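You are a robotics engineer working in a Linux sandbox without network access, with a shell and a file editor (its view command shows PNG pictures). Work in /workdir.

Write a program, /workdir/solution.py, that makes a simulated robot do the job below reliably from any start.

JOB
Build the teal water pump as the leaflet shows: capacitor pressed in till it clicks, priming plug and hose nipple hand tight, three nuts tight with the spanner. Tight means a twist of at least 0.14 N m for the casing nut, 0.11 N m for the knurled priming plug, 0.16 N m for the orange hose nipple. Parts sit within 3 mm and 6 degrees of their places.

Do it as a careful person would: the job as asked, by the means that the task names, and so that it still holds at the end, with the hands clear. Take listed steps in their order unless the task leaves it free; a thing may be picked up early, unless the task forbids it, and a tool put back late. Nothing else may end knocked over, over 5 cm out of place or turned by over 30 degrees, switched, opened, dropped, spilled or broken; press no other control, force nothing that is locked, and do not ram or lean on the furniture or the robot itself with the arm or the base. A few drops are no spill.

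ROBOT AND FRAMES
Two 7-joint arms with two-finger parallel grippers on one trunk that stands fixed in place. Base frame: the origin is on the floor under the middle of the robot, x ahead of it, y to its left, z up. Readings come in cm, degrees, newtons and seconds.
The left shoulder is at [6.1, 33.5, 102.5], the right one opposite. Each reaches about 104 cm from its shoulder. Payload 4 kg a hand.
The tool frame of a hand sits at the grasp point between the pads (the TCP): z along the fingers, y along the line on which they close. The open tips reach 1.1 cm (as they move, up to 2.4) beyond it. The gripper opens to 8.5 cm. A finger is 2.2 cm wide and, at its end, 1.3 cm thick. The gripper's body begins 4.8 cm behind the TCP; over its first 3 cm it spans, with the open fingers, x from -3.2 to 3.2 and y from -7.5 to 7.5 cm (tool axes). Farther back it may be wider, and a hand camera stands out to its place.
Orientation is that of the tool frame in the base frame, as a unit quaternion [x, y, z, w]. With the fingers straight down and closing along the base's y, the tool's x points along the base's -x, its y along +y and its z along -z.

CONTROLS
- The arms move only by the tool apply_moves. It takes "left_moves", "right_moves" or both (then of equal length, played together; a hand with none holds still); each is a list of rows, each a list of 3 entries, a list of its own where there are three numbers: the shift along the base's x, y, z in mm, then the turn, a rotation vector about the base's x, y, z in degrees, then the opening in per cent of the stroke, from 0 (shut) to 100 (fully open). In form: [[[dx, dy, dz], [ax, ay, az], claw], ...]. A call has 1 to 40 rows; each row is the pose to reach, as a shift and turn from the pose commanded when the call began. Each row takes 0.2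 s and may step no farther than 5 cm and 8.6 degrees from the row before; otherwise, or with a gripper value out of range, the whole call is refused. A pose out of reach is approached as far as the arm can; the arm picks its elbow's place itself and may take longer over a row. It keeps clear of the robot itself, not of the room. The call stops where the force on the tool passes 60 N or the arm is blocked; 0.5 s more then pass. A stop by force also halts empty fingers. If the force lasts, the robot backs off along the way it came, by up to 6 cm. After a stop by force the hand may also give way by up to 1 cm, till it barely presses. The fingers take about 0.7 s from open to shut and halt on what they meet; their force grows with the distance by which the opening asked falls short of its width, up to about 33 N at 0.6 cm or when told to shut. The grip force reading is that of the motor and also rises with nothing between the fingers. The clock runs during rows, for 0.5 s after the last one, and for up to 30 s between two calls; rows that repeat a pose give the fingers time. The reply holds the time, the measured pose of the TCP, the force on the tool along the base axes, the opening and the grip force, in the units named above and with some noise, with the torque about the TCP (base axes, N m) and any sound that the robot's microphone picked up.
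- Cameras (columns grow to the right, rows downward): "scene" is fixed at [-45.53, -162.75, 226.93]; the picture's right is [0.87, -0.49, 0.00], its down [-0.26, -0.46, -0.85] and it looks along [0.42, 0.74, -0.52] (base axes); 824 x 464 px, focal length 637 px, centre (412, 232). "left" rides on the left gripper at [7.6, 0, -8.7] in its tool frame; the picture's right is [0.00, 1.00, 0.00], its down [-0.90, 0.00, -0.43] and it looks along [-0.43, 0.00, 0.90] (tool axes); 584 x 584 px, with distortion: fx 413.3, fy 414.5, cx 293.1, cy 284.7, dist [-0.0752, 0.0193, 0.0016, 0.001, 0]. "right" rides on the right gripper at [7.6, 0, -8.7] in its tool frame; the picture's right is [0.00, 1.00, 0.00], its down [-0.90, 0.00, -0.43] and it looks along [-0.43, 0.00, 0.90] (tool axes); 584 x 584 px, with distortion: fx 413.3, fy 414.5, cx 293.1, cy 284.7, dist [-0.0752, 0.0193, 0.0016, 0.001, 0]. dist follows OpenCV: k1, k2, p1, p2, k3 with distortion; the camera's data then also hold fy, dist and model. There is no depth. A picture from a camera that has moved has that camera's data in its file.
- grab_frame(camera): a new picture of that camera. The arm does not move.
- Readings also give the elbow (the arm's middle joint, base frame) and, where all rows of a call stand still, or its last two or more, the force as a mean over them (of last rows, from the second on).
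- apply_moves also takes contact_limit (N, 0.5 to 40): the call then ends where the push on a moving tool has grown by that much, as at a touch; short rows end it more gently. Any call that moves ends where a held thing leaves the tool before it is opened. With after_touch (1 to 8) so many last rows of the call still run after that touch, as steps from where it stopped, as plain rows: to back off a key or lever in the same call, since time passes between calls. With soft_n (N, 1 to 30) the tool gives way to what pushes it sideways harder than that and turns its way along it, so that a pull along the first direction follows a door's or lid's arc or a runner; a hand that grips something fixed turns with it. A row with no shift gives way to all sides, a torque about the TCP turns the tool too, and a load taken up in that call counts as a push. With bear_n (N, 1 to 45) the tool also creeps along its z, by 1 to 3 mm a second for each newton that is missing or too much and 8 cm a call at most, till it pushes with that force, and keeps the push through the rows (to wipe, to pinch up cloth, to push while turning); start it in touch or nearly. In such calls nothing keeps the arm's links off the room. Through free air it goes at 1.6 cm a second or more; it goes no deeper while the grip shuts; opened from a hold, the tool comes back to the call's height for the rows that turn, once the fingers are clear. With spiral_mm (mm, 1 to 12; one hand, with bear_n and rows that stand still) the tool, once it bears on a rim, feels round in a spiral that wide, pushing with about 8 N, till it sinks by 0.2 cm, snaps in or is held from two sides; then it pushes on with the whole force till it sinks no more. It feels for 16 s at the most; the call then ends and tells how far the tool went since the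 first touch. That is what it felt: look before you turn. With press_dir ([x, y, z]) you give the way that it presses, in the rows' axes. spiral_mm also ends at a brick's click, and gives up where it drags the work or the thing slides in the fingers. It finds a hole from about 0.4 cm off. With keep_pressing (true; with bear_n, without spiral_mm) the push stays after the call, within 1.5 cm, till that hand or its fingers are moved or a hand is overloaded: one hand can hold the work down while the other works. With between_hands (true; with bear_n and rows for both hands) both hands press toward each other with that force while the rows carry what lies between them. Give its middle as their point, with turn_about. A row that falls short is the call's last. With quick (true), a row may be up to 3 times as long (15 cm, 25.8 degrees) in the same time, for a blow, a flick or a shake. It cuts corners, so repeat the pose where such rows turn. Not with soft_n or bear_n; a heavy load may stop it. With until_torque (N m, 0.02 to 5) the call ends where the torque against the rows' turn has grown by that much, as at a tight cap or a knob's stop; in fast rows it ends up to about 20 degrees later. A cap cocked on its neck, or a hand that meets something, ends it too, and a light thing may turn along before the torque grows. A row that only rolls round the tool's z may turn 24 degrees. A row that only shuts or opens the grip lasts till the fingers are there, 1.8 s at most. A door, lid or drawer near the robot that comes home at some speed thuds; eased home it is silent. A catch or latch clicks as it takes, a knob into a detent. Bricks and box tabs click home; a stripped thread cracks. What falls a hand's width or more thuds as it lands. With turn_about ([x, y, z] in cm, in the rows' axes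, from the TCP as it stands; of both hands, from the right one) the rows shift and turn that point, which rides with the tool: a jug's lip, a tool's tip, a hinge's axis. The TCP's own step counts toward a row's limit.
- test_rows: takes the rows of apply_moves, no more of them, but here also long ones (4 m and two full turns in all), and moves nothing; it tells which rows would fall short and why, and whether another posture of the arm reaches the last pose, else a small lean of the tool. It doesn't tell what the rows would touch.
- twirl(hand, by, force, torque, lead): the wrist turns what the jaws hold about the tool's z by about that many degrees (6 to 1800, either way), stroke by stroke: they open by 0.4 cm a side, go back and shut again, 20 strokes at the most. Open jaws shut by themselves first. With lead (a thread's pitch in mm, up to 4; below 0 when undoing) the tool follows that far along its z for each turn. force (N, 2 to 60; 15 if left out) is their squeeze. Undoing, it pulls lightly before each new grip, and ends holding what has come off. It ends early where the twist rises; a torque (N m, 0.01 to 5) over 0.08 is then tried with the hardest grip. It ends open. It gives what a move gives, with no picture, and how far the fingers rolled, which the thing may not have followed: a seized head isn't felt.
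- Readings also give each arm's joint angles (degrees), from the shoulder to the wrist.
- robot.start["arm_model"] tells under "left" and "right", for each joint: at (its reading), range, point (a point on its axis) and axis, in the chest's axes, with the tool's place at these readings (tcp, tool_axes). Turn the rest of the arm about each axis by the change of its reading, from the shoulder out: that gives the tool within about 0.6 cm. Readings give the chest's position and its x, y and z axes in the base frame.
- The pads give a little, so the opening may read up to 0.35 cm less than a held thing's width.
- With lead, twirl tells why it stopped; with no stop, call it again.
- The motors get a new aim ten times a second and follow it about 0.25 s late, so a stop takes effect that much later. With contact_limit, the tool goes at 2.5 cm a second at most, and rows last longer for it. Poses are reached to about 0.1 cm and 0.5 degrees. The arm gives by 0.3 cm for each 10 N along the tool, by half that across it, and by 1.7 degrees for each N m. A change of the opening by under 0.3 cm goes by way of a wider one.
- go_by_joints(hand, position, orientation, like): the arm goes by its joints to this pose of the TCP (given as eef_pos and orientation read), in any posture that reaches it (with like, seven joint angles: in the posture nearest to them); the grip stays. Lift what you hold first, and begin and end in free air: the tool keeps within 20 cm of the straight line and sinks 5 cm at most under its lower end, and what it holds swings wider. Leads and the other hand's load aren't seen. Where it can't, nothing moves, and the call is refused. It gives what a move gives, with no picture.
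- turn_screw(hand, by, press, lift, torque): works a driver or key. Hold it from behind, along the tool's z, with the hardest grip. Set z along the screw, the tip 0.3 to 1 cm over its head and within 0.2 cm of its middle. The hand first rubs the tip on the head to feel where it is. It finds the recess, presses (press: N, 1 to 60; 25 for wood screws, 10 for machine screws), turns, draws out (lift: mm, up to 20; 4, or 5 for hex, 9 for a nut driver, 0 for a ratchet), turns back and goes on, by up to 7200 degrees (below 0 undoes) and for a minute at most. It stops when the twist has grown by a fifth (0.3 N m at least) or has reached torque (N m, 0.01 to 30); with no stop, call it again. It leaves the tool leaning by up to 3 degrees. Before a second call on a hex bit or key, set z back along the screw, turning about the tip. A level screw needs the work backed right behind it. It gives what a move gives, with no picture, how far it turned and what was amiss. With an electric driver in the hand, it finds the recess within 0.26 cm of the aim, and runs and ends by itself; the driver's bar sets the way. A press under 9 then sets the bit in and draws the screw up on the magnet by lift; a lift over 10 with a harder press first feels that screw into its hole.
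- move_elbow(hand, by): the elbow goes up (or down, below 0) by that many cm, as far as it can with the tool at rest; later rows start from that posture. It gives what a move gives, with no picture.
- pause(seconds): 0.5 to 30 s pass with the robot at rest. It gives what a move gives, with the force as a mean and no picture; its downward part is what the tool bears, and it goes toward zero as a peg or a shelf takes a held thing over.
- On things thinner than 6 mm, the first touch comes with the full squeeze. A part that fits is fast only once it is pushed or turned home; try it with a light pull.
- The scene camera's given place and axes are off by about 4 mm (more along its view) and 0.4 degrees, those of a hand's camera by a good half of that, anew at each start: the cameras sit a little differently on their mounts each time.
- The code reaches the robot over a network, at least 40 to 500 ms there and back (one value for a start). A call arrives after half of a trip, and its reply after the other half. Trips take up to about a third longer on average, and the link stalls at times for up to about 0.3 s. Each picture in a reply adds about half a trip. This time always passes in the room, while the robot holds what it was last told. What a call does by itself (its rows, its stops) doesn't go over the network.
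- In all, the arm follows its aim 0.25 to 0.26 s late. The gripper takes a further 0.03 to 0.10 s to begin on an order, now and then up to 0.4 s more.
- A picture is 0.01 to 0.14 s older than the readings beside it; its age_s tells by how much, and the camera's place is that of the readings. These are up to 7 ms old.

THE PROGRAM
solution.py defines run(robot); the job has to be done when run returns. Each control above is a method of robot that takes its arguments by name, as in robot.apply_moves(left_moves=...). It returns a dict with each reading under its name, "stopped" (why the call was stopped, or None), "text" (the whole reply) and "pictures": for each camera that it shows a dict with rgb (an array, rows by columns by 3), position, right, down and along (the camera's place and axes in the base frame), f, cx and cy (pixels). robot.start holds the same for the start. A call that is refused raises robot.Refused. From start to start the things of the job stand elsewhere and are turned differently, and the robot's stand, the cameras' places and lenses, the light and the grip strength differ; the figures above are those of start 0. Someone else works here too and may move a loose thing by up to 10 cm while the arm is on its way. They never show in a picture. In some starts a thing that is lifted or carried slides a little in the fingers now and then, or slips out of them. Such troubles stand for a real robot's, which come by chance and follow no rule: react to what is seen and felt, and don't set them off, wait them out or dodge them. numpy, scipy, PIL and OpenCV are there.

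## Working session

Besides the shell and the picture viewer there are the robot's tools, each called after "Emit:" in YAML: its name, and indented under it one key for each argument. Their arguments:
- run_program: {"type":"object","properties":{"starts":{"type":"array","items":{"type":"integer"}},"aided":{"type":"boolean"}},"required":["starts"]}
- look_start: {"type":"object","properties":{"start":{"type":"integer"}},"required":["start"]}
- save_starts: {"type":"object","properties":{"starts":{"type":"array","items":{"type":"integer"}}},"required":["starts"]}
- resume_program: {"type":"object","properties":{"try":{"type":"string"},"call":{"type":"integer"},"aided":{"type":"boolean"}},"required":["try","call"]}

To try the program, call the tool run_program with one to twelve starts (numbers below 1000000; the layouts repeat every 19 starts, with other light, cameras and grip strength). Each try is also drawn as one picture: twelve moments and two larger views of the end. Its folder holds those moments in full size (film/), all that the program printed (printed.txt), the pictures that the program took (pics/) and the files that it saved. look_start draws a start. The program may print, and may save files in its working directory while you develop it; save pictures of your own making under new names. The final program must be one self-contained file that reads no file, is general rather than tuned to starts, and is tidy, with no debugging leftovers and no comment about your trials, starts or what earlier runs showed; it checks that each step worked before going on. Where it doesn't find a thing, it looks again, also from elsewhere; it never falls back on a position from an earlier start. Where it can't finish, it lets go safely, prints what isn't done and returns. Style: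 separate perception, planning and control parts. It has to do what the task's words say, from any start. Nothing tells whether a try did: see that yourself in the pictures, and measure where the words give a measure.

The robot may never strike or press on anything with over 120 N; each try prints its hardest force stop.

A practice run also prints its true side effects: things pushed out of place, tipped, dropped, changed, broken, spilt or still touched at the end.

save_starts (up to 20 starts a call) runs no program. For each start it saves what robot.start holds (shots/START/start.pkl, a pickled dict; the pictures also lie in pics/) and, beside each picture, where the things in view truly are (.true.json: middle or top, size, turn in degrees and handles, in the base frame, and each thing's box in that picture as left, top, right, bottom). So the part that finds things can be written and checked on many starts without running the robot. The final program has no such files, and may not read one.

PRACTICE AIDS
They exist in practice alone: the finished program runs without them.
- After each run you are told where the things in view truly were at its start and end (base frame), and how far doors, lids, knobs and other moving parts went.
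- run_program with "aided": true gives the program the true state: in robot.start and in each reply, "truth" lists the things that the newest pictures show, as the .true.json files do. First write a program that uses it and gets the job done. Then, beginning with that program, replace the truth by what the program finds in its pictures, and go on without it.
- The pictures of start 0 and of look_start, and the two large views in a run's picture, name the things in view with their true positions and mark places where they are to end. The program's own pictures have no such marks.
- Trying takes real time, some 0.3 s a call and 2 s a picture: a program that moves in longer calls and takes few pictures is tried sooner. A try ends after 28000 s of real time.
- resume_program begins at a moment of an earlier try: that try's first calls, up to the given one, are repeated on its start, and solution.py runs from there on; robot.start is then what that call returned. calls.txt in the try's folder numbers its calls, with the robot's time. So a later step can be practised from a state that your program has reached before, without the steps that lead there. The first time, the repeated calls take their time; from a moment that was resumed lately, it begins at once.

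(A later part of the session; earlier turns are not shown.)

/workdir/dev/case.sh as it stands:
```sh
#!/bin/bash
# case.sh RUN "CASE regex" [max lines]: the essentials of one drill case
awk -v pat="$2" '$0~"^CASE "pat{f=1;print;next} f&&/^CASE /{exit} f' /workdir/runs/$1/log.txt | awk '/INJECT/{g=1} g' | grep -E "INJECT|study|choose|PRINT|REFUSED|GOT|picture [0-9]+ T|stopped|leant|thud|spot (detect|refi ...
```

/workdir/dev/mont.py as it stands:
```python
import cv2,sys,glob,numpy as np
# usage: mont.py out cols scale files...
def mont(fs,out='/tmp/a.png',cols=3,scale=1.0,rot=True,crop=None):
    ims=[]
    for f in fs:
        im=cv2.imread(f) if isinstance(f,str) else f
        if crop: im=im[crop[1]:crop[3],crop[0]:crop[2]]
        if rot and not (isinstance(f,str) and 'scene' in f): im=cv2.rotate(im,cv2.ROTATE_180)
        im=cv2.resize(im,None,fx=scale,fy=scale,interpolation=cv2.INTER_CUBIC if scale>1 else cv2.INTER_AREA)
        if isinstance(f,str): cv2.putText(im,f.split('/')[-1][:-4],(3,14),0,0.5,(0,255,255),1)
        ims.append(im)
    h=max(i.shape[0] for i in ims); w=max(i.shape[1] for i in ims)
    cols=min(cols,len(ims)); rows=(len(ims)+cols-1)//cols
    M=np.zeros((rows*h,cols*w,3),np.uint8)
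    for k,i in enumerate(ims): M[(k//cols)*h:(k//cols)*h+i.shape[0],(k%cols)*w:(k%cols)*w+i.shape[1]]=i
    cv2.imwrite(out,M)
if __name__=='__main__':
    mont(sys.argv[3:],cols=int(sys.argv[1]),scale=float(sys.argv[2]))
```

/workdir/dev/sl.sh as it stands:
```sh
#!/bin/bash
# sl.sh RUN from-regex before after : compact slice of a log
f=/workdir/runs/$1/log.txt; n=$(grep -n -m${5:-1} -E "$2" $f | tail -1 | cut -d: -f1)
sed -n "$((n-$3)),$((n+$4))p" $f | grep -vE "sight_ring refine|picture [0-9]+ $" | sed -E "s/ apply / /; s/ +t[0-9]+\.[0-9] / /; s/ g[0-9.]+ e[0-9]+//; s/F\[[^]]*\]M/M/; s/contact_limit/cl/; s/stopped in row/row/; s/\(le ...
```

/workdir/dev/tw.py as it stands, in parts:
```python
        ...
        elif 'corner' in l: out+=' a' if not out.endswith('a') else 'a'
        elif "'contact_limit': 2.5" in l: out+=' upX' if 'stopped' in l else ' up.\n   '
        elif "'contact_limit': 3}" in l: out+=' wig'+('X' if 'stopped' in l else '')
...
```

```bash
cd /workdir; cat runs/030_start19/printed.txt | cut -c1-160 | head -30; W=210 dev/sl.sh 030_start19 "PRINT screwing in the priming plug: it slipped" 14 70
```

```text
going over the nuts again: the spanner has shifted in the fingers
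screwing in the priming plug: it slipped out of the fingers
screwing in the priming plug: a move was cut short
screwing in the priming plug: the fingers met something
screwing in the priming plug: it found no way there; nothing moved
screwing in the priming plug: it doesn't take the thread
screwing in the priming plug: it doesn't take the thread
screwing in the priming plug: it doesn't take the thread
screwing in the priming plug: it doesn't take the thread
screwing in the priming plug: it doesn't take the thread
screwing in the priming plug: it doesn't take the thread
screwing in the priming plug: it doesn't take the thread
screwing in the priming plug: it doesn't take the thread
screwing in the priming plug: it doesn't take the thread
screwing in the priming plug: it doesn't take the thread
Stopped (screwing in the priming plug). Not done: screwing in the priming plug; screwing in the hose nipple
rss 428 real 6874 calls 1407 t 3168.0 cpu 198

#938 [3] [0.0,0.0,40.0] r0.0 c24 -> [55.21,9.49,81.46] y86.8 l2.0 F[-0.1,-0.2,0.7] T[0.01,-0.01,-0.01] w2.02 
STEP 17 screwing in the priming plug call 938 real 5201 cpu 130
    fetch choose_grasp (np.float64(0.0), 0.0)
#939 [2] [0.0,0.0,0.0] r0.0 c45 -> [55.23,9.51,81.44] y86.8 l2.0 M[-0.08,-0.21,-0.07] T[0.02,0.03,0.01] w3.85 
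#940 [6] [-0.5,1.1,153.7] r0.2 c45 -> [55.32,9.67,96.86] y86.8 l2.0 F[0.2,0.5,-0.5] T[0.0,0.01,0.01] w3.85 
#941 go_by -> [68.5,19.9,96.89] y0.2 l0.3 F[-0.4,0.6,-0.3] T[0.02,-0.02,0.02] w3.85 
#942 [28] [0.0,0.0,-137.6] r0.0 c45 {'cl': 12} -> [68.45,19.97,83.13] y0.2 l0.3 F[0.9,0.3,0.1] T[-0.02,0.0,-0.03] w3.85 
#944 picture 105 T spanner [55.4,9.3,75.8] y-92.0 t2
    spot detect priming plug (68.48,19.92,75.04) y0.0 l0.0 s0.67
#945 [6] [-0.0,0.0,-27.0] r0.0 c45 {'cl': 6} -> [68.5,19.85,80.38] y0.2 l0.3 F[0.2,1.0,-0.4] T[-0.04,0.02,0.01] w3.85 
#946 [8] [0.0,0.0,-19.5] r0.0 c45 {'cl': 5} -> [68.36,19.89,78.55] y0.2 l0.3 F[1.0,-0.7,-0.2] T[0.02,-0.03,-0.02] w3.85 
#947 [4] [0.0,0.0,0.0] r0.0 c45 -> [68.44,19.91,78.5] y0.2 l0.3 M[0.1,-0.08,-0.28] T[-0.01,0.0,0.04] w3.85 
#948 [2] [0.0,0.0,0.0] r0.0 c0 -> [68.43,19.91,78.5] y0.2 l0.3 M[-0.04,0.2,-0.16] T[0.03,-0.03,0.01] w2.12 
#949 [3] [0.0,0.0,30.0] r0.0 c0 -> [68.39,19.93,81.63] y0.2 l0.3 F[-0.2,0.2,-0.7] T[0.01,0.0,-0.04] w2.12 
PRINT screwing in the priming plug: it slipped out of the fingers
#951 [3] [0.0,0.0,40.0] r0.0 c0 -> [68.34,19.94,81.6] y0.2 l0.3 F[-0.9,0.2,0.5] T[0.0,-0.04,0.01] w0.01 row 1 : the held thing left the tool; CMD=MEAS
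PRINT screwing in the priming plug: a move was cut short
#952 [3] [0.0,0.0,40.0] r0.0 c0 -> [68.61,19.9,85.74] y0.2 l0.2 F[-1.0,-0.8,0.3] T[-0.02,-0.02,-0.01] w0.01 
#953 [2] [0.0,0.0,0.0] r0.0 c100 -> [68.61,19.87,85.65] y0.2 l0.3 M[0.0,0.23,-0.02] T[0.0,0.0,0.02] w8.51 
#954 [4] [2.7,-0.7,113.2] r0.0 c100 -> [68.45,19.95,96.9] y0.2 l0.2 F[-0.3,0.2,-0.5] T[-0.03,0.0,0.0] w8.51 
#955 go_by -> [65.21,18.91,96.91] y-0.2 l25.7 F[-0.4,-0.1,0.0] T[0.06,0.03,0.0] w8.51 
#956 [27] [0.0,0.0,-134.0] r0.0 c100 {'cl': 12} -> [65.12,18.92,83.53] y-0.0 l25.5 F[0.2,-0.5,0.3] T[0.04,-0.02,0.0] w8.51 
#958 picture 106 T plug [68.5,23.7,75.1] y100.0 t180
#959 [5] [-0.6,-0.3,134.0] r0.1 c100 -> [65.07,18.73,96.75] y-0.0 l25.5 F[2.0,0.4,-0.6] T[-0.02,0.03,-0.02] w8.51 
#960 go_by -> [59.6,18.58,96.97] y-0.0 l25.7 F[-0.8,-0.1,-0.2] T[-0.02,-0.03,0.02] w8.51 
#961 [33] [0.0,0.0,-164.0] r0.0 c100 {'cl': 12} -> [59.66,18.74,80.43] y-0.0 l25.5 F[-1.0,0.1,0.1] T[0.0,-0.03,0.0] w8.51 
#964 [6] [0.6,1.1,164.0] r0.1 c100 -> [59.81,18.67,96.93] y-0.0 l25.5 F[-0.5,0.1,0.2] T[0.01,0.0,-0.01] w8.51 
#965 go_by -> [70.49,17.27,96.83] y-0.0 l25.4 F[-0.8,0.0,-0.5] T[0.04,-0.02,-0.01] w8.51 
#966 [25] [0.0,0.0,-124.0] r0.0 c100 {'cl': 12} -> [70.45,17.28,84.53] y-0.0 l25.4 F[0.0,-0.7,-0.4] T[0.0,-0.01,-0.04] w8.51 
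    search study priming plug at [68.4 19.9 74. ] -> (70.26,21.49,74.34) y-62.5 l28.9 axis b-158 mid [69.76 21.3  75.3 ] s0.26
#969 [5] [-0.5,0.2,124.0] r0.1 c100 -> [70.2,17.32,97.0] y-0.0 l25.5 F[0.4,-0.4,-0.3] T[0.01,0.02,-0.01] w8.51 
#970 go_by -> [51.07,42.02,98.92] y0.2 l24.8 F[-0.5,-1.0,-0.2] T[0.0,-0.02,-0.01] w8.51 
#972 picture 109 T gasket [70.2,35.7,86.5] y-166.0 t0
#973 go_by -> [67.12,43.99,98.89] y0.0 l25.0 F[-0.4,-0.1,0.5] T[0.0,-0.01,0.0] w8.51 
#975 picture 110 T nut [73.7,39.9,87.9] y-71.0 t0; nut [72.1,30.4,87.9] y108.0 t0
#976 go_by -> [65.07,13.96,98.9] y0.1 l24.6 F[0.5,-1.2,-0.1] T[0.0,-0.02,0.01] w8.51 
#979 go_by -> [49.01,13.97,96.97] y0.1 l25.2 F[0.0,0.6,0.8] T[0.02,0.02,0.01] w8.51 
#980 [4] [0.0,0.0,-19.8] r0.0 c100 {'cl': 12} -> [49.0,14.06,94.84] y0.1 l25.0 F[-0.3,0.6,-0.5] T[-0.01,0.0,-0.02] w8.51 
    leads detect priming plug (55.53,1.89,74.04) y0.0 l0.0 s0.33 | (68.07,23.52,74.04) y0.0 l0.0 s0.29
    leads detect priming plug (55.31,2.20,75.04) y0.0 l0.0 s0.28 | (77.59,58.90,75.04) y0.0 l0.0 s0.21
    leads novelties [[68.2, 24.1], [68.2, 23.8], [68.3, 23.6], [67.4, 28.7], [68.0, 28.9], [67.4, 29.5], [90.8, 34.9], [90.5, 45.8], [62.2, 34.7], [89.0, 38.8]]
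#983 [1] [-0.4,0.5,19.8] r0.2 c100 -> [48.88,14.21,96.95] y-0.0 l25.0 F[-0.8,0.0,0.3] T[0.0,-0.01,0.02] w8.51 
#984 go_by -> [64.92,23.04,96.88] y0.2 l25.4 F[-0.5,0.2,0.4] T[0.01,-0.01,0.0] w8.51 
#985 [3] [0.0,0.0,-14.0] r0.0 c100 {'cl': 12} -> [64.92,23.21,95.4] y0.2 l25.4 F[0.9,-0.1,0.2] T[-0.01,0.01,-0.04] w8.51 
#988 [1] [0.3,1.5,14.0] r0.2 c100 -> [64.99,23.4,96.91] y0.2 l25.4 F[-0.2,0.1,-1.2] T[0.01,0.01,0.02] w8.51 
#989 go_by -> [59.34,23.13,96.95] y0.2 l25.5 F[-0.4,0.1,0.0] T[0.03,-0.04,-0.01] w8.51 
#990 [33] [0.0,0.0,-164.0] r0.0 c100 {'cl': 12} -> [59.35,23.17,80.57] y0.2 l25.4 F[0.2,-0.3,0.2] T[0.02,-0.03,0.04] w8.51 
#993 [6] [0.8,0.5,164.0] r0.2 c100 -> [59.2,23.32,96.91] y0.2 l25.5 F[-0.3,-0.6,-0.9] T[0.0,0.0,-0.03] w8.51 
#994 go_by -> [70.16,21.08,96.87] y0.2 l25.3 F[-0.1,-0.7,0.6] T[0.0,-0.01,0.01] w8.51 
#995 [7] [0.0,0.0,-34.0] r0.0 c100 {'cl': 12} -> [70.03,21.0,93.4] y0.2 l25.4 F[0.2,0.1,0.3] T[-0.01,0.02,0.01] w8.51 
    search study priming plug at [68.2 24.1 74. ] -> (68.51,23.65,76.19) y0.0 l175.4 axis b98 mid [68.5  23.74 75.09] s0.63
#998 [2] [-0.9,-0.4,34.0] r0.2 c100 -> [70.05,21.04,96.9] y0.2 l25.4 F[0.3,-0.5,0.7] T[0.01,-0.01,-0.02] w8.51 
#999 go_by -> [51.06,42.01,98.98] y-0.2 l25.2 F[-0.6,0.2,-0.9] T[0.01,0.0,-0.01] w8.51 
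#1002 go_by -> [67.09,44.02,98.9] y0.2 l25.1 F[0.1,-0.6,-0.2] T[-0.01,0.0,-0.01] w8.51 
#1005 go_by -> [65.1,13.93,98.94] y-0.2 l25.1 F[-0.5,-0.1,0.7] T[0.0,-0.02,0.01] w8.51 
#1008 go_by -> [49.04,13.95,96.97] y-0.1 l25.2 F[-0.1,-0.1,-0.6] T[0.02,0.0,0.0] w8.51 
#1009 [4] [0.0,0.0,-19.8] r0.0 c100 {'cl': 12} -> [48.96,14.09,94.94] y-0.1 l25.1 F[-0.1,-0.1,1.3] T[0.02,0.0,0.03] w8.51 
    turn_over choose_lift [68.04 23.5  76.82] yaw -150 tilt 14 w2.1 set 78 cost 56
    turn_over choose_spot (52.87,22.90,75.56) y100.0 l102.3
#1012 [2] [0.0,0.0,0.0] r0.0 c43 -> [48.98,14.09,94.99] y-0.1 l25.1 M[0.03,0.08,0.13] T[0.0,-0.04,0.01] w3.65 
#1013 [2] [-0.7,0.9,34.8] r0.1 c43 -> [48.78,14.06,98.33] y-0.1 l25.1 F[0.2,-0.4,-0.3] T[0.0,0.01,0.01] w3.65 
#1014 go_by -> [68.04,23.56,98.38] y-150.0 l13.8 F[0.7,-0.3,-0.4] T[0.0,-0.04,0.0] w3.65 
#1015 [36] [0.0,0.0,-175.9] r0.0 c43 {'cl': 12} -> [68.03,23.51,80.79] y-150.0 l13.9 F[0.6,-0.2,1.3] T[0.0,-0.01,0.02] w3.65 
#1016 [16] [0.0,0.0,-40.0] r0.0 c43 {'cl': 5} -> [68.12,23.45,78.26] y-150.0 l13.8 F[1.0,0.1,0.9] T[0.0,-0.01,0.02] w3.65 row 13 : the force on the tool changed by as much as was asked; CMD=LINE,as far along as
PRINT screwing in the priming plug: the fingers met something
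#1017 [3] [0.0,0.0,40.0] r0.0 c43 -> [68.18,23.42,82.32] y-150.0 l13.9 F[0.2,0.4,-0.6] T[-0.02,0.0,0.0] w3.65 
#1018 [2] [0.0,0.0,0.0] r0.0 c100 -> [68.17,23.42,82.27] y-150.0 l13.9 M[0.05,0.05,-0.01] T[0.03,-0.02,-0.02] w8.52 
#1019 [5] [1.3,-0.8,146.6] r0.1 c100 -> [68.37,23.53,97.05] y-150.0 l13.8 F[0.0,-0.6,-0.4] T[0.02,0.04,0.0] w8.52 
#1020 go_by -> [65.21,22.78,96.96] y-0.2 l25.8 F[0.6,0.4,0.2] T[0.04,0.0,-0.01] w8.52 
#1021 [3] [0.0,0.0,-14.0] r0.0 c100 {'cl': 12} -> [65.18,22.7,95.53] y-0.3 l25.8 F[-0.2,-0.4,1.1] T[-0.01,0.0,0.02] w8.52 
#1023 picture 120 T nipple [68.6,13.5,77.2] y-90.0 t0
#1024 [1] [-0.1,-0.7,14.0] r0.4 c100 -> [65.35,22.72,96.88] y-0.3 l25.8 F[-0.5,-0.2,-0.4] T[-0.02,0.03,0.0] w8.52 
#1025 go_by -> [59.57,22.7,96.92] y-0.2 l25.9 F[0.4,0.2,-0.6] T[-0.01,0.03,0.02] w8.52 
#1026 [33] [0.0,0.0,-164.0] r0.0 c100 {'cl': 12} -> [59.63,22.83,80.52] y-0.3 l25.7 F[0.6,0.3,-0.6] T[0.01,0.0,-0.01] w8.52 
```

```bash
cd /workdir; awk 'NR>1' runs/030_start19/log.txt | awk '/^#1026/{f=1} f' | grep -E "study|choose|PRINT|REFUSED|picture [0-9]+ T|stopped|leant|thud|spot (detect|refine)|in_hand|foot_h" | sed -E "s/ apply / /; s/ +t[0-9]+\.[0-9] / /; s/ g[0-9.]+ e[0-9]+//; s/ T\[[^]]*\]//; s/contact_limit/cl/; s/stopped in row/row/; s/\(left hand\).*//; s/np.float64//g; s/^ +//" | cut -c1-170 | head -60
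```

```text
search study priming plug at [68.5 23.8 74. ] -> (68.47,23.74,76.28) y0.0 l179.2 axis b60 mid [68.48 23.75 75.18] s0.62
turn_over choose_lift [68.48 23.23 76.91] yaw -90 tilt 14 w2.1 set 77 cost 55
turn_over choose_spot (52.87,22.91,75.60) y100.0 l103.3
REFUSED go_by_joints it found no way there; nothing moved
PRINT screwing in the priming plug: it found no way there; nothing moved
search study priming plug at [68.5 23.7 74. ] -> (68.48,23.67,73.45) y0.0 l0.0 axis b0 mid [68.48 23.67 74.55] s0.58
fetch choose_grasp ((-90.0), 0.0)
spot detect priming plug (68.52,23.65,73.45) y0.0 l0.0 s0.49
#1106 picture 135 T plug [68.5,23.7,78.1] y101.0 t180
check_hold in_hand priming plug (68.55,23.66,76.43) y-90.0 l1.3 change p[ 0.01 -0.03  0.01] r[-0.3  1.3  0. ] s0.56
#1110 picture 136 T plug [60.1,35.4,102.0] y-168.0 t154
#1113 picture 137 T plug [66.4,31.3,95.7] y167.0 t178
check_hold in_hand priming plug (66.48,31.29,94.11) y-23.6 l0.3 change p[ 0.02 -0.02  0.02] r[0.2 0.  0. ] s0.66
foot_height 17.76
foot_height 17.76
foot_height 17.04
PRINT screwing in the priming plug: it doesn't take the thread
#1131 picture 138 T plug [59.7,35.6,101.9] y-168.0 t155
#1134 picture 139 T plug [66.3,31.3,95.7] y171.0 t179
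check_hold in_hand priming plug (66.52,31.28,94.12) y-20.1 l0.5 change p[0.07 0.04 0.05] r[ 0.3 -0.2  0. ] s0.67
foot_height 17.83
foot_height 17.83
#1141 [15] [-0.0,-0.0,-11.3] r0.0 c0 {'cl': 5} -> [66.38,31.27,94.55] y-19.9 l0.9 F[-0.6,0.6,1.5] w2.14 row 15 
foot_height 17.09
PRINT screwing in the priming plug: it doesn't take the thread
#1153 picture 140 T plug [68.6,23.8,77.7] y101.0 t179
check_hold in_hand priming plug (68.63,23.53,76.26) y-89.8 l1.4 change p[ 0.08 -0.01 -0.17] r[-0.2 -1.4 -0. ] s0.59
#1158 [15] [-0.0,-0.0,-15.0] r0.0 c0 {'cl': 5} -> [68.46,23.83,77.21] y-89.8 l0.4 F[0.6,0.3,0.6] w2.14 row 14 
fetch choose_grasp ((-90.0), 0.0)
#1166 picture 141 T plug [68.5,23.9,75.1] y101.0 t180
spot detect priming plug (68.50,23.83,73.45) y0.0 l0.0 s0.55
#1173 picture 142 T plug [68.5,23.8,78.1] y101.0 t180
check_hold in_hand priming plug (68.56,23.76,76.48) y-90.0 l1.1 change p[-0.   -0.    0.03] r[-0.4  1.  -0. ] s0.57
#1177 picture 143 T plug [59.7,35.6,102.1] y-168.0 t155
#1180 picture 144 T plug [66.4,31.3,95.7] y171.0 t179
check_hold in_hand priming plug (66.49,31.27,94.11) y-19.9 l0.3 change p[ 0.04 -0.01  0.  ] r[0.1 0.2 0. ] s0.65
foot_height 17.70
foot_height 17.70
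foot_height 17.05
PRINT screwing in the priming plug: it doesn't take the thread
#1198 picture 145 T plug [59.7,35.6,102.0] y-168.0 t155
check_hold in_hand priming plug (66.49,31.31,94.11) y-20.2 l0.1 change p[ 0.    0.01 -0.  ] r[0.1 0.2 0. ] s0.64
foot_height 17.79
foot_height 17.79
foot_height 17.05
PRINT screwing in the priming plug: it doesn't take the thread
#1217 picture 147 T plug [68.5,24.0,78.2] y101.0 t179
check_hold in_hand priming plug (68.54,23.91,76.63) y-90.0 l0.5 change p[-0.01  0.01  0.  ] r[-0.4 -0.3 -0. ] s0.59
#1219 [15] [-0.0,-0.0,-15.0] r0.0 c0 {'cl': 5} -> [68.49,23.9,76.9] y-89.8 l1.4 F[-0.3,0.1,0.7] w2.11 row 15 
fetch choose_grasp ((-90.0), 0.0)
#1227 picture 148 T casing [69.7,34.3,89.7] y-160.0 t0
spot detect priming plug (68.55,23.83,73.45) y0.0 l0.0 s0.52
#1234 picture 149 T plug [68.5,23.9,78.0] y101.0 t180
check_hold in_hand priming plug (68.51,23.90,76.43) y-90.0 l1.2 change p[-0.03  0.04  0.03] r[0.1 1.2 0. ] s0.53
#1238 picture 150 T nut [72.1,30.3,87.9] y108.0 t0
check_hold in_hand priming plug (66.54,31.25,94.13) y-19.8 l0.3 change p[ 0.08 -0.01  0.02] r[0.2 0.1 0. ] s0.68
foot_height 17.87
foot_height 17.87
#1248 [15] [-0.0,-0.0,-11.7] r0.0 c0 {'cl': 5} -> [66.35,31.24,94.56] y-20.0 l1.1 F[0.1,0.1,1.6] w2.13 row 15 
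foot_height 17.06
```

```bash
cd /workdir; for s in 2 9 5; do echo == $s; dev/case.sh 030_start$s "rotor" 26; done
```

```text
== 2
INJECT rotor rise 5 near [84.2 44.5 94.7]
#47 picture 10 T housing [75.2,30.2,81.4] y-87.0 t0; rotor [77.7,39.4,76.1] y-36.0 t103; rest [84.6,45.0,75.3] y-128.0 t0
search study rotor at [84.2 44.5 74. ] -> (74.46,40.05,82.22) y115.8 l120.2 axis b26 mid [79.68 42.55 78.85] s0.12
#67 picture 15 T plug [75.5,-3.2,74.6] y-90.0 t90
search study rotor at [80.8 40.9 74. ] -> (83.48,42.64,77.70) y-63.3 l103.6 axis b-153 mid [77.67 39.7  76.12] s0.21
search study rotor at [76.6 38.8 74. ] -> (83.28,42.86,77.36) y-60.3 l102.2 axis b-150 mid [77.6  39.59 75.95] s0.26
search study rotor at [82.7 42.1 74. ] -> (83.52,42.89,78.23) y-60.9 l108.0 axis b-151 mid [77.95 39.79 76.16] s0.19
turn_over choose_lift [78.96 41.22 78.23] yaw 31 tilt 26 w4.4 set 2 cost 54
turn_over choose_spot (62.95,22.04,78.15) y-40.0 l178.2
#161 [25] [-0.0,-0.0,-20.0] r0.0 c0 {'cl': 3} -> [62.96,22.06,78.13] y-40.0 l1.8 F[-0.4,0.6,-5.3] w4.37 row 19 
#169 picture 37 T rotor [61.2,23.7,76.1] y-121.0 t92; shield [74.4,50.4,75.3] y-95.0 t0
search study rotor at [63.2 22.1 74. ] -> (66.31,19.20,76.20) y-131.0 l91.5 axis b139 mid [61.25 23.59 76.03] s0.35
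#186 picture 41 T rest [84.6,45.1,75.3] y-129.0 t0
turn_over choose_lift [62.61 22.41 77.07] yaw 139 tilt 35 w4.4 set 56 cost -0
turn_over choose_spot (62.00,22.00,78.76) y0.0 l123.5
REFUSED go_by_joints it found no way there; nothing moved
PRINT again: it found no way there; nothing moved
#208 [15] [-0.0,-0.0,-15.0] r0.0 c0 {'cl': 5} -> [62.54,22.45,77.18] y139.0 l35.0 F[-0.5,-0.1,-4.1] w4.32 row 15 
search study rotor at [63. 22. 74.] -> (66.26,19.20,76.20) y-131.3 l91.5 axis b139 mid [61.23 23.61 76.03] s0.36
turn_over choose_lift [62.58 22.43 77.08] yaw 139 tilt 35 w4.4 set 56 cost -0
turn_over choose_spot (62.00,22.00,78.76) y0.0 l123.5
REFUSED go_by_joints it found no way there; nothing moved
PRINT again: it found no way there; nothing moved
#254 [15] [-0.0,-0.0,-15.0] r0.0 c0 {'cl': 5} -> [62.51,22.35,77.06] y139.0 l34.9 F[-0.1,0.1,-5.4] w4.31 row 15 
#262 picture 51 T rotor [61.2,23.5,76.1] y-121.0 t92
search study rotor at [63.1 21.9 74. ] -> (66.20,19.00,76.23) y-131.6 l91.5 axis b138 mid [61.19 23.45 76.06] s0.36
== 9
INJECT rotor rise 2 near [83.1 51.8 90.7]
#45 picture 10 T rotor [80.5,40.1,76.2] y19.0 t90; rest [82.7,52.1,75.3] y-95.0 t0
search study rotor at [83.1 51.8 74. ] -> (92.65,47.50,78.64) y-91.9 l104.9 axis b178 mid [86.18 47.72 76.92] s0.15
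search study rotor at [79.9 42.2 74. ] -> (78.35,46.48,76.12) y18.9 l89.6 axis b-71 mid [80.52 40.15 76.16] s0.38
turn_over choose_lift [79.33 42.36 78.05] yaw 109 tilt 12 w4.4 set 0 cost 46
turn_over choose_spot (56.99,22.01,78.15) y-40.0 l179.6
#109 [25] [-0.0,-0.0,-20.0] r0.0 c0 {'cl': 3} -> [56.98,21.99,78.18] y-39.9 l0.4 F[0.2,-0.1,-5.7] w4.35 row 18 
#117 picture 24 T rotor [54.4,22.7,76.1] y-130.0 t90; shield [71.7,44.7,75.3] y-90.0 t0
#127 picture 26 T lead [62.4,-5.2,74.2] yNone tNone
search study rotor at [57. 22. 74.] -> (59.51,18.36,76.00) y-130.0 l89.7 axis b140 mid [54.37 22.66 76.04] s0.37
turn_over choose_lift [55.7  21.55 77.44] yaw 140 tilt 28 w4.4 set 62 cost 0
turn_over choose_spot (57.09,22.00,78.86) y0.0 l118.3
REFUSED go_by_joints it found no way there; nothing moved
PRINT again: it found no way there; nothing moved
#153 [15] [-0.0,-0.0,-15.0] r0.0 c0 {'cl': 5} -> [55.71,21.59,77.47] y140.0 l28.2 F[-0.3,-1.6,-7.2] w4.32 row 15 
search study rotor at [56.3 21.1 74. ] -> (59.54,18.34,76.00) y-130.2 l89.5 axis b140 mid [54.42 22.66 76.05] s0.39
turn_over choose_lift [55.74 21.55 77.44] yaw 140 tilt 28 w4.4 set 62 cost 0
turn_over choose_spot (57.09,22.00,78.87) y0.0 l118.5
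REFUSED go_by_joints it found no way there; nothing moved
PRINT again: it found no way there; nothing moved
#197 [15] [-0.0,-0.0,-15.0] r0.0 c0 {'cl': 5} -> [55.74,21.55,77.49] y140.0 l27.9 F[-0.1,-0.6,-5.3] w4.33 row 15 
search study rotor at [56.3 21.  74. ] -> (59.55,18.31,76.02) y-130.3 l89.5 axis b140 mid [54.44 22.64 76.07] s0.38
turn_over choose_lift [55.77 21.52 77.47] yaw 140 tilt 28 w4.4 set 62 cost 0
turn_over choose_spot (57.09,22.00,78.87) y0.0 l118.5
REFUSED go_by_joints it found no way there; nothing moved
PRINT again: it found no way there; nothing moved
== 5
INJECT rotor transit 5 near [74.5 34.7 94.7]
#167 picture 32 T rotor [67.9,36.6,76.2] y-82.0 t90; shield [71.3,44.9,75.3] y-102.0 t0
search study rotor at [69.8 37.  74. ] -> (74.52,37.46,76.07) y-82.1 l89.4 axis b-172 mid [67.89 36.54 76.14] s0.36
turn_over choose_lift [68.67 36.46 77.01] yaw -14 tilt 63 w4.4 set -27 cost 12
turn_over choose_spot (60.45,21.22,79.86) y-60.0 l152.6
#208 [16] [0.0,0.0,-40.0] r0.0 c70 {'cl': 5} -> [68.7,36.5,81.0] y-13.5 l62.9 F[-0.6,-0.2,0.8] w6.0 row 3 
PRINT again: the fingers met something
search study rotor at [70.3 36.9 74. ] -> (74.51,37.49,76.09) y-82.0 l89.5 axis b-172 mid [67.88 36.56 76.15] s0.33
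search study rotor at [63.7 36.7 74. ] -> (74.51,37.45,76.13) y-82.1 l90.0 axis b-172 mid [67.87 36.53 76.14] s0.36
turn_over choose_lift [69.38 37.1  77.82] yaw 14 tilt 30 w4.4 set 28 cost 49
turn_over choose_spot (63.80,22.91,77.95) y40.0 l152.0
#270 [16] [0.0,0.0,-40.0] r0.0 c70 {'cl': 5} -> [69.42,37.14,78.3] y14.1 l30.4 F[0.4,-0.6,0.5] w6.03 row 16 
#277 [25] [-0.0,-0.0,-20.0] r0.0 c0 {'cl': 3} -> [63.75,22.86,78.35] y40.0 l27.9 F[-0.3,0.5,-5.8] w4.33 row 13 
#285 picture 57 T rotor [62.9,21.5,76.2] y-50.0 t90; shield [71.3,45.0,75.3] y-102.0 t0
search study rotor at [64.4 23.5 74. ] -> (72.94,29.75,78.39) y-49.9 l100.5 axis b-140 mid [67.9  25.51 77.16] s0.21
search study rotor at [69.2 50.8 74. ] -> (71.94,55.29,82.80) y-32.8 l126.4 axis b-123 mid [69.04 50.75 78.83] s0.11
search study rotor at [66.1 41.2 74. ] -> (72.84,34.79,79.65) y-151.5 l112.6 axis b118 mid [69.93 40.25 77.07] s0.11
search study rotor at [56.3 45.4 74. ] -> (64.39,45.18,85.85) y-87.4 l132.7 axis b-178 mid [59.47 45.   81.31] s0.05
PRINT again: the rotor is not to be found
search study rotor at [64.4 23.5 74. ] -> (73.46,28.56,80.06) y-56.8 l109.8 axis b-147 mid [68.18 25.13 77.79] s0.22
search study rotor at [66.1 41.3 74. ] -> (71.49,49.73,76.24) y-13.5 l96.6 axis b-104 mid [69.93 43.26 75.46] s0.12
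search study rotor at [69.1 50.8 74. ] -> (72.50,54.59,82.65) y-37.8 l127.8 axis b-128 mid [69.25 50.42 78.54] s0.12
search study rotor at [56.3 45.4 74. ] -> (65.89,45.18,80.43) y-91.9 l116.5 axis b178 mid [59.9  45.39 77.44] s0.06
PRINT again: the rotor is not to be found
search study rotor at [64.4 23.5 74. ] -> (73.43,28.59,80.08) y-56.6 l109.9 axis b-147 mid [68.16 25.14 77.8 ] s0.22
search study rotor at [69.1 50.8 74. ] -> (72.60,54.42,82.57) y-38.4 l127.2 axis b-129 mid [69.25 50.27 78.52] s0.12
```

```bash
cd /workdir; cat runs/030_start23/printed.txt | cut -c1-160 | head -5; W=190 dev/sl.sh 030_start23 "PRINT running down nut .: it slipped" 6 50
```

```text
running down nut 2: it slipped out of the fingers
running down nut 2: the hand met something on its way
running down nut 2: the hand met something on its way
running down nut 2: the hand met something on its way
running down nut 2: the hand met something on its way

#404 [2] [0.0,0.0,0.0] r0.0 c0 -> [61.55,8.21,77.81] y0.2 l0.1 M[-0.06,0.08,0.0] T[-0.01,0.0,0.01] w1.29 
#405 [3] [0.0,0.0,30.0] r0.0 c0 -> [61.55,8.19,80.82] y0.2 l0.1 F[0.1,-0.3,0.1] T[-0.01,0.07,0.01] w1.29 
#407 picture 62 T nut [61.5,8.2,78.5] y-90.0 t0
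    check_hold in_hand nut (61.54,8.19,78.25) y3.1 l0.3 change p[0.04 0.01 0.02] r[0.  0.3 3.1] s0.48
#408 [6] [0.1,-0.2,161.3] r0.2 c0 -> [61.48,8.25,97.01] y0.2 l0.2 F[0.1,0.3,-0.2] T[0.0,0.02,0.01] w1.29 
#409 go_by -> [61.75,29.68,102.47] y-0.3 l19.6 F[-0.8,3.6,1.4] T[-0.39,-0.02,-0.14] w0.02 heard: thud | stopped : the held thing left the tool; CMD=MEAS
PRINT running down nut 2: it slipped out of the fingers
#410 go_by -> [67.68,37.3,98.69] y-31.1 l25.5 F[0.6,-0.1,0.5] T[-0.04,-0.02,-0.02] w0.02 
#411 [2] [0.0,0.0,0.0] r0.0 c100 -> [67.68,37.3,98.71] y-31.5 l25.4 M[0.21,0.13,-0.2] T[-0.02,0.01,0.0] w8.52 
#413 picture 63 T nut [61.4,17.2,75.5] y-90.0 t0; nut [63.7,19.0,74.6] y-16.0 t90; holder [61.4,12.7,74.7] y-89.0 t0
    overview refine (70.40,35.71,74.05) y-63.1 l0.0 d[0.04 0.04 0.  ] dy-0.2 s0.53
    nut_on detect nut 
#414 [2] [0.0,0.0,0.0] r0.0 c100 -> [67.68,37.3,98.72] y-31.5 l25.4 M[-0.15,-0.04,-0.04] T[-0.01,0.01,-0.04] w8.52 
#415 go_by -> [58.61,29.13,96.98] y0.1 l25.3 F[0.0,0.1,0.3] T[-0.04,-0.03,-0.01] w8.52 
#416 [28] [0.0,0.0,-137.9] r0.0 c100 {'cl': 12} -> [58.6,29.05,83.13] y0.1 l25.3 F[0.2,-0.7,-0.4] T[-0.04,0.04,0.01] w8.52 
#419 [5] [0.2,-0.4,137.9] r0.3 c100 -> [58.64,29.02,96.85] y0.1 l25.3 F[-0.2,-0.4,0.2] T[-0.01,-0.01,-0.02] w8.52 
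#420 go_by -> [54.6,32.77,96.87] y0.0 l25.7 F[0.7,1.1,0.2] T[-0.04,0.01,-0.04] w8.52 
#421 [34] [0.0,0.0,-167.9] r0.0 c100 {'cl': 12} -> [54.59,32.73,80.11] y-0.0 l25.5 F[1.0,0.0,0.1] T[-0.01,-0.02,-0.02] w8.52 
#424 [6] [0.4,-0.6,167.9] r0.1 c100 -> [54.6,32.7,96.86] y-0.0 l25.5 F[0.8,-0.8,0.0] T[0.0,-0.02,-0.03] w8.52 
#425 go_by -> [61.06,24.32,96.97] y-0.0 l25.5 F[-0.1,0.1,0.1] T[-0.01,0.03,0.02] w8.52 
#426 [34] [0.0,0.0,-167.9] r0.0 c100 {'cl': 12} -> [61.05,24.26,80.16] y-0.0 l25.4 F[-0.1,-0.3,-0.1] T[0.01,0.02,0.0] w8.52 
    search study nut at [62.5 29.7 74.1] -> (63.65,30.70,74.47) y-89.7 l89.0 axis b-180 mid [63.33 30.7  74.48] s0.16
#429 [6] [-0.3,0.5,167.9] r0.1 c100 -> [61.02,24.24,96.93] y-0.0 l25.5 F[-0.4,0.2,-0.4] T[0.02,-0.02,0.0] w8.52 
#430 go_by -> [51.12,41.98,98.94] y0.0 l25.0 F[0.0,0.3,0.1] T[0.01,-0.01,0.01] w8.52 
#433 go_by -> [67.06,44.02,98.99] y0.0 l25.0 F[0.4,0.3,0.6] T[-0.02,0.02,0.0] w8.52 
#436 go_by -> [65.03,13.97,98.99] y0.2 l25.0 F[0.0,0.6,-0.1] T[0.0,0.02,0.01] w8.52 
#439 go_by -> [49.03,13.99,96.94] y-0.0 l25.2 F[-0.6,-0.9,-1.3] T[0.01,0.01,-0.02] w8.52 
#440 [4] [0.0,0.0,-19.8] r0.0 c100 {'cl': 12} -> [49.08,14.07,94.93] y-0.1 l25.1 F[0.2,-0.6,-0.3] T[0.01,0.02,0.02] w8.52 
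    leads detect nut (55.24,1.10,74.05) y3.1 l0.0 s0.27 | (70.42,14.44,74.05) y10.9 l0.0 s0.20
    leads detect nut (55.11,1.58,75.25) y0.1 l0.0 s0.28 | (54.91,4.24,75.25) y-2.5 l0.0 s0.22
    leads novelties [[84.8, 1.7], [67.6, 29.5], [66.8, 29.6], [77.8, 2.2], [66.7, 30.7], [63.7, 19.4], [63.5, 19.0], [63.7, 19.0], [71.6, 57.2], [63.8, 35.2]]
#443 [1] [0.4,0.4,19.8] r0.2 c100 -> [49.14,14.06,96.95] y-0.0 l25.2 F[-0.9,-0.1,0.1] T[-0.03,0.02,-0.02] w8.52 
#444 go_by -> [80.18,1.85,96.9] y0.0 l25.3 F[-0.3,0.7,0.1] T[0.0,-0.01,-0.02] w8.52 
#445 [34] [19.5,-10.2,-167.9] r0.0 c100 {'cl': 12} -> [82.06,0.45,82.7] y-0.2 l25.7 F[-1.9,0.2,1.2] T[-0.08,0.0,-0.05] w8.58 row 33 : the force on the tool changed by as much as was asked; C
PRINT running down nut 2: the hand met something on its way
#446 [3] [0.0,0.0,40.0] r0.0 c100 -> [81.9,0.36,86.53] y-0.2 l25.9 F[0.4,0.1,-0.1] T[0.0,0.02,-0.04] w8.55 
#447 [4] [-13.4,1.7,102.9] r1.3 c100 -> [80.64,0.66,96.79] y-0.4 l26.3 F[0.7,0.3,0.0] T[0.02,0.0,-0.02] w8.55 
#448 go_by -> [67.73,37.44,98.73] y-31.4 l25.7 F[0.6,0.2,0.5] T[0.05,0.02,0.0] w8.55 
#449 [2] [0.0,0.0,0.0] r0.0 c100 -> [67.72,37.43,98.73] y-31.4 l25.5 M[-0.08,-0.05,-0.13] T[0.02,-0.02,0.01] w8.55 
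    overview refine (70.37,35.70,74.05) y-63.1 l0.0 d[-0.03 -0.01  0.  ] dy0.0 s0.54
    nut_on detect nut 
#452 [2] [0.0,0.0,0.0] r0.0 c100 -> [67.72,37.43,98.73] y-31.4 l25.5 M[0.16,-0.29,-0.18] T[0.01,0.0,0.01] w8.55 
#453 go_by -> [58.56,29.2,96.89] y0.1 l25.4 F[0.1,0.5,0.4] T[-0.09,0.04,-0.03] w8.55 
#454 [28] [0.0,0.0,-137.9] r0.0 c100 {'cl': 12} -> [58.6,29.17,83.13] y-0.0 l25.4 F[0.5,0.4,-1.0] T[-0.04,-0.01,-0.03] w8.55 
#457 [5] [0.1,0.9,137.9] r0.1 c100 -> [58.63,29.14,96.93] y-0.0 l25.4 F[-0.2,-0.8,-0.3] T[-0.02,-0.01,0.0] w8.55 
#458 go_by -> [54.49,32.74,96.97] y0.1 l25.5 F[-0.2,-0.1,0.6] T[-0.03,0.01,-0.03] w8.55 
#459 [34] [0.0,0.0,-167.9] r0.0 c100 {'cl': 12} -> [54.56,32.76,80.16] y-0.0 l25.4 F[0.2,-0.2,-0.2] T[0.01,0.04,0.02] w8.55 
```

```bash
cd /workdir; cat dev/sh.py | head -30; cat dev/pt.py; grep -n "picture" runs/030_start23/log.txt | sed -n 64,72p | cut -c1-150; python3 dev/sh.py 030_start23 3 0.6 2,67,69,3,70,68
```

```text
import pickle,sys,cv2,numpy as np,glob
sys.path.insert(0,'/workdir/dev')
from mont import mont
def load(run,fn='shots.pkl'):
    f=open(sorted(glob.glob(f'/workdir/runs/{run}') or glob.glob(f'/workdir/runs/{run}_*'))[0]+'/'+fn,'rb'); S=[]
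    while True:
        try: o=pickle.load(f)
        except Exception: break
        S+= o if isinstance(o,list) else [o]
    for p in S:
        if 'png' in p: p['rgb']=cv2.imdecode(p['png'],1)
    return S
if __name__=='__main__':
    S=load(sys.argv[1]); cols=int(sys.argv[2]); sc=float(sys.argv[3])
    idx=[int(i) for i in sys.argv[4].split(',')] if len(sys.argv)>4 else range(len(S))
    crop=[int(i) for i in sys.argv[5].split(',')] if len(sys.argv)>5 else None
    ims=[]
    for i in idx:
        im=cv2.cvtColor(S[i]['rgb'],cv2.COLOR_RGB2BGR).copy()
        if crop: im=im[crop[1]:crop[3],crop[0]:crop[2]].copy()
        cv2.putText(im,f"{i} {S[i]['tag']}",(3,14),0,0.5,(0,255,255),1); ims.append(im)
    mont(ims,cols=cols,scale=sc,rot=False)
# load the program's modules for offline use
import glob,sys,pickle,time
sys.path.insert(0,'/workdir/dev')
from mont import mont
from sh import load
exec(''.join(open(f).read() for f in sorted(glob.glob('/workdir/dev/src/*.py'))))
def mkview(p,mount=None):
    mount=p.get('mount',np.eye(4)) if mount is None else mount
    v=View(p,frame(p['tcp'],Rotation.from_quat(p['quat']).as_matrix()),p['width'],mount); v.tag=p.get('tag'); v.truth=p.get('truth'); return v
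def overlay(v,items,scale=2,crop=None,mask=False):
    im=cv2.cvtColor(v.rgb,cv2.COLOR_RGB2BGR).copy()
    if mask: im[cv2.morphologyEx(v.clear,cv2.MORPH_GRADIENT,np.ones((2,2)))>0]=(255,0,255)
    im=cv2.resize(im,None,fx=scale,fy=scale,interpolation=cv2.INTER_CUBIC); allp=[]
    for o,pose in items:
        P,_=o.seen_from(place(inverse(pose),v.eye)); uv=(v.project(place(pose,P))+.5)*scale-.5; allp.append(uv)
        for u in uv: cv2.circle(im,tuple(np.round(u*4).astype(int)),4,(0,255,0),-1,cv2.LINE_AA,2)
    if crop:
        c=(np.vstack(allp).min(0)+np.vstack(allp).max(0))/2; im=cv2.getRectSubPix(im,(crop,crop),(float(int(c[0])),float(int(c[1]))))
    return im
def fmt(p): return f"({p[0,3]:.2f},{p[1,3]:.2f},{p[2,3]:.2f}) yaw {yaw_of(p):.1f} lean {lean_of(p):.1f}"
NAMES={'teal pump housing':HOUSING,'pump rotor':ROTOR,'pump bearing':BEARING,'end shield':SHIELD,'red gasket':GASKET,'shaft seal':SEAL,'brass impeller':IMPELLER,'teal pump casing':CASING,'pump capacitor':CAPACITOR,'casing nut':NUT,'knurled priming plug':PLUG,'orange hose nipple':NIPPLE,'spanner':SPANNER}
OFF={'teal pump housing':(1.5,0),'end shield':(-0.95,0),'teal pump casing':(-0.8,0.95)}
def true_poses(v):
    out=[]
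    for t in v.truth or []:
        p=NAMES.get(t['name'])
        if p is None or t.get('tilt',0)>4: continue
        yaw=t.get('yaw',-90)+90; c=np.array(t['centre'],float); o=OFF.get(t['name'],(0,0))
        if p is SPANNER: yaw-=90; o=(-7.65,0)
        out.append((p,upright(c+turn(UP,yaw)@[*o,0]-UP*(t['centre'][2]-t['foot_top_z'][0]),yaw)))
    return out
496:#413 picture 63 T nut [61.4,17.2,75.5] y-90.0 t0; nut [63.7,19.0,74.6] y-16.0 t90; holder [61.4,12.7,74.7] y-89.0 t0
502:#418 picture 64 
506:#423 picture 65 
510:#428 picture 66 
514:#432 picture 67 
516:#435 picture 68 
518:#438 picture 69 
521:#442 picture 70 
533:#451 picture 71 
```

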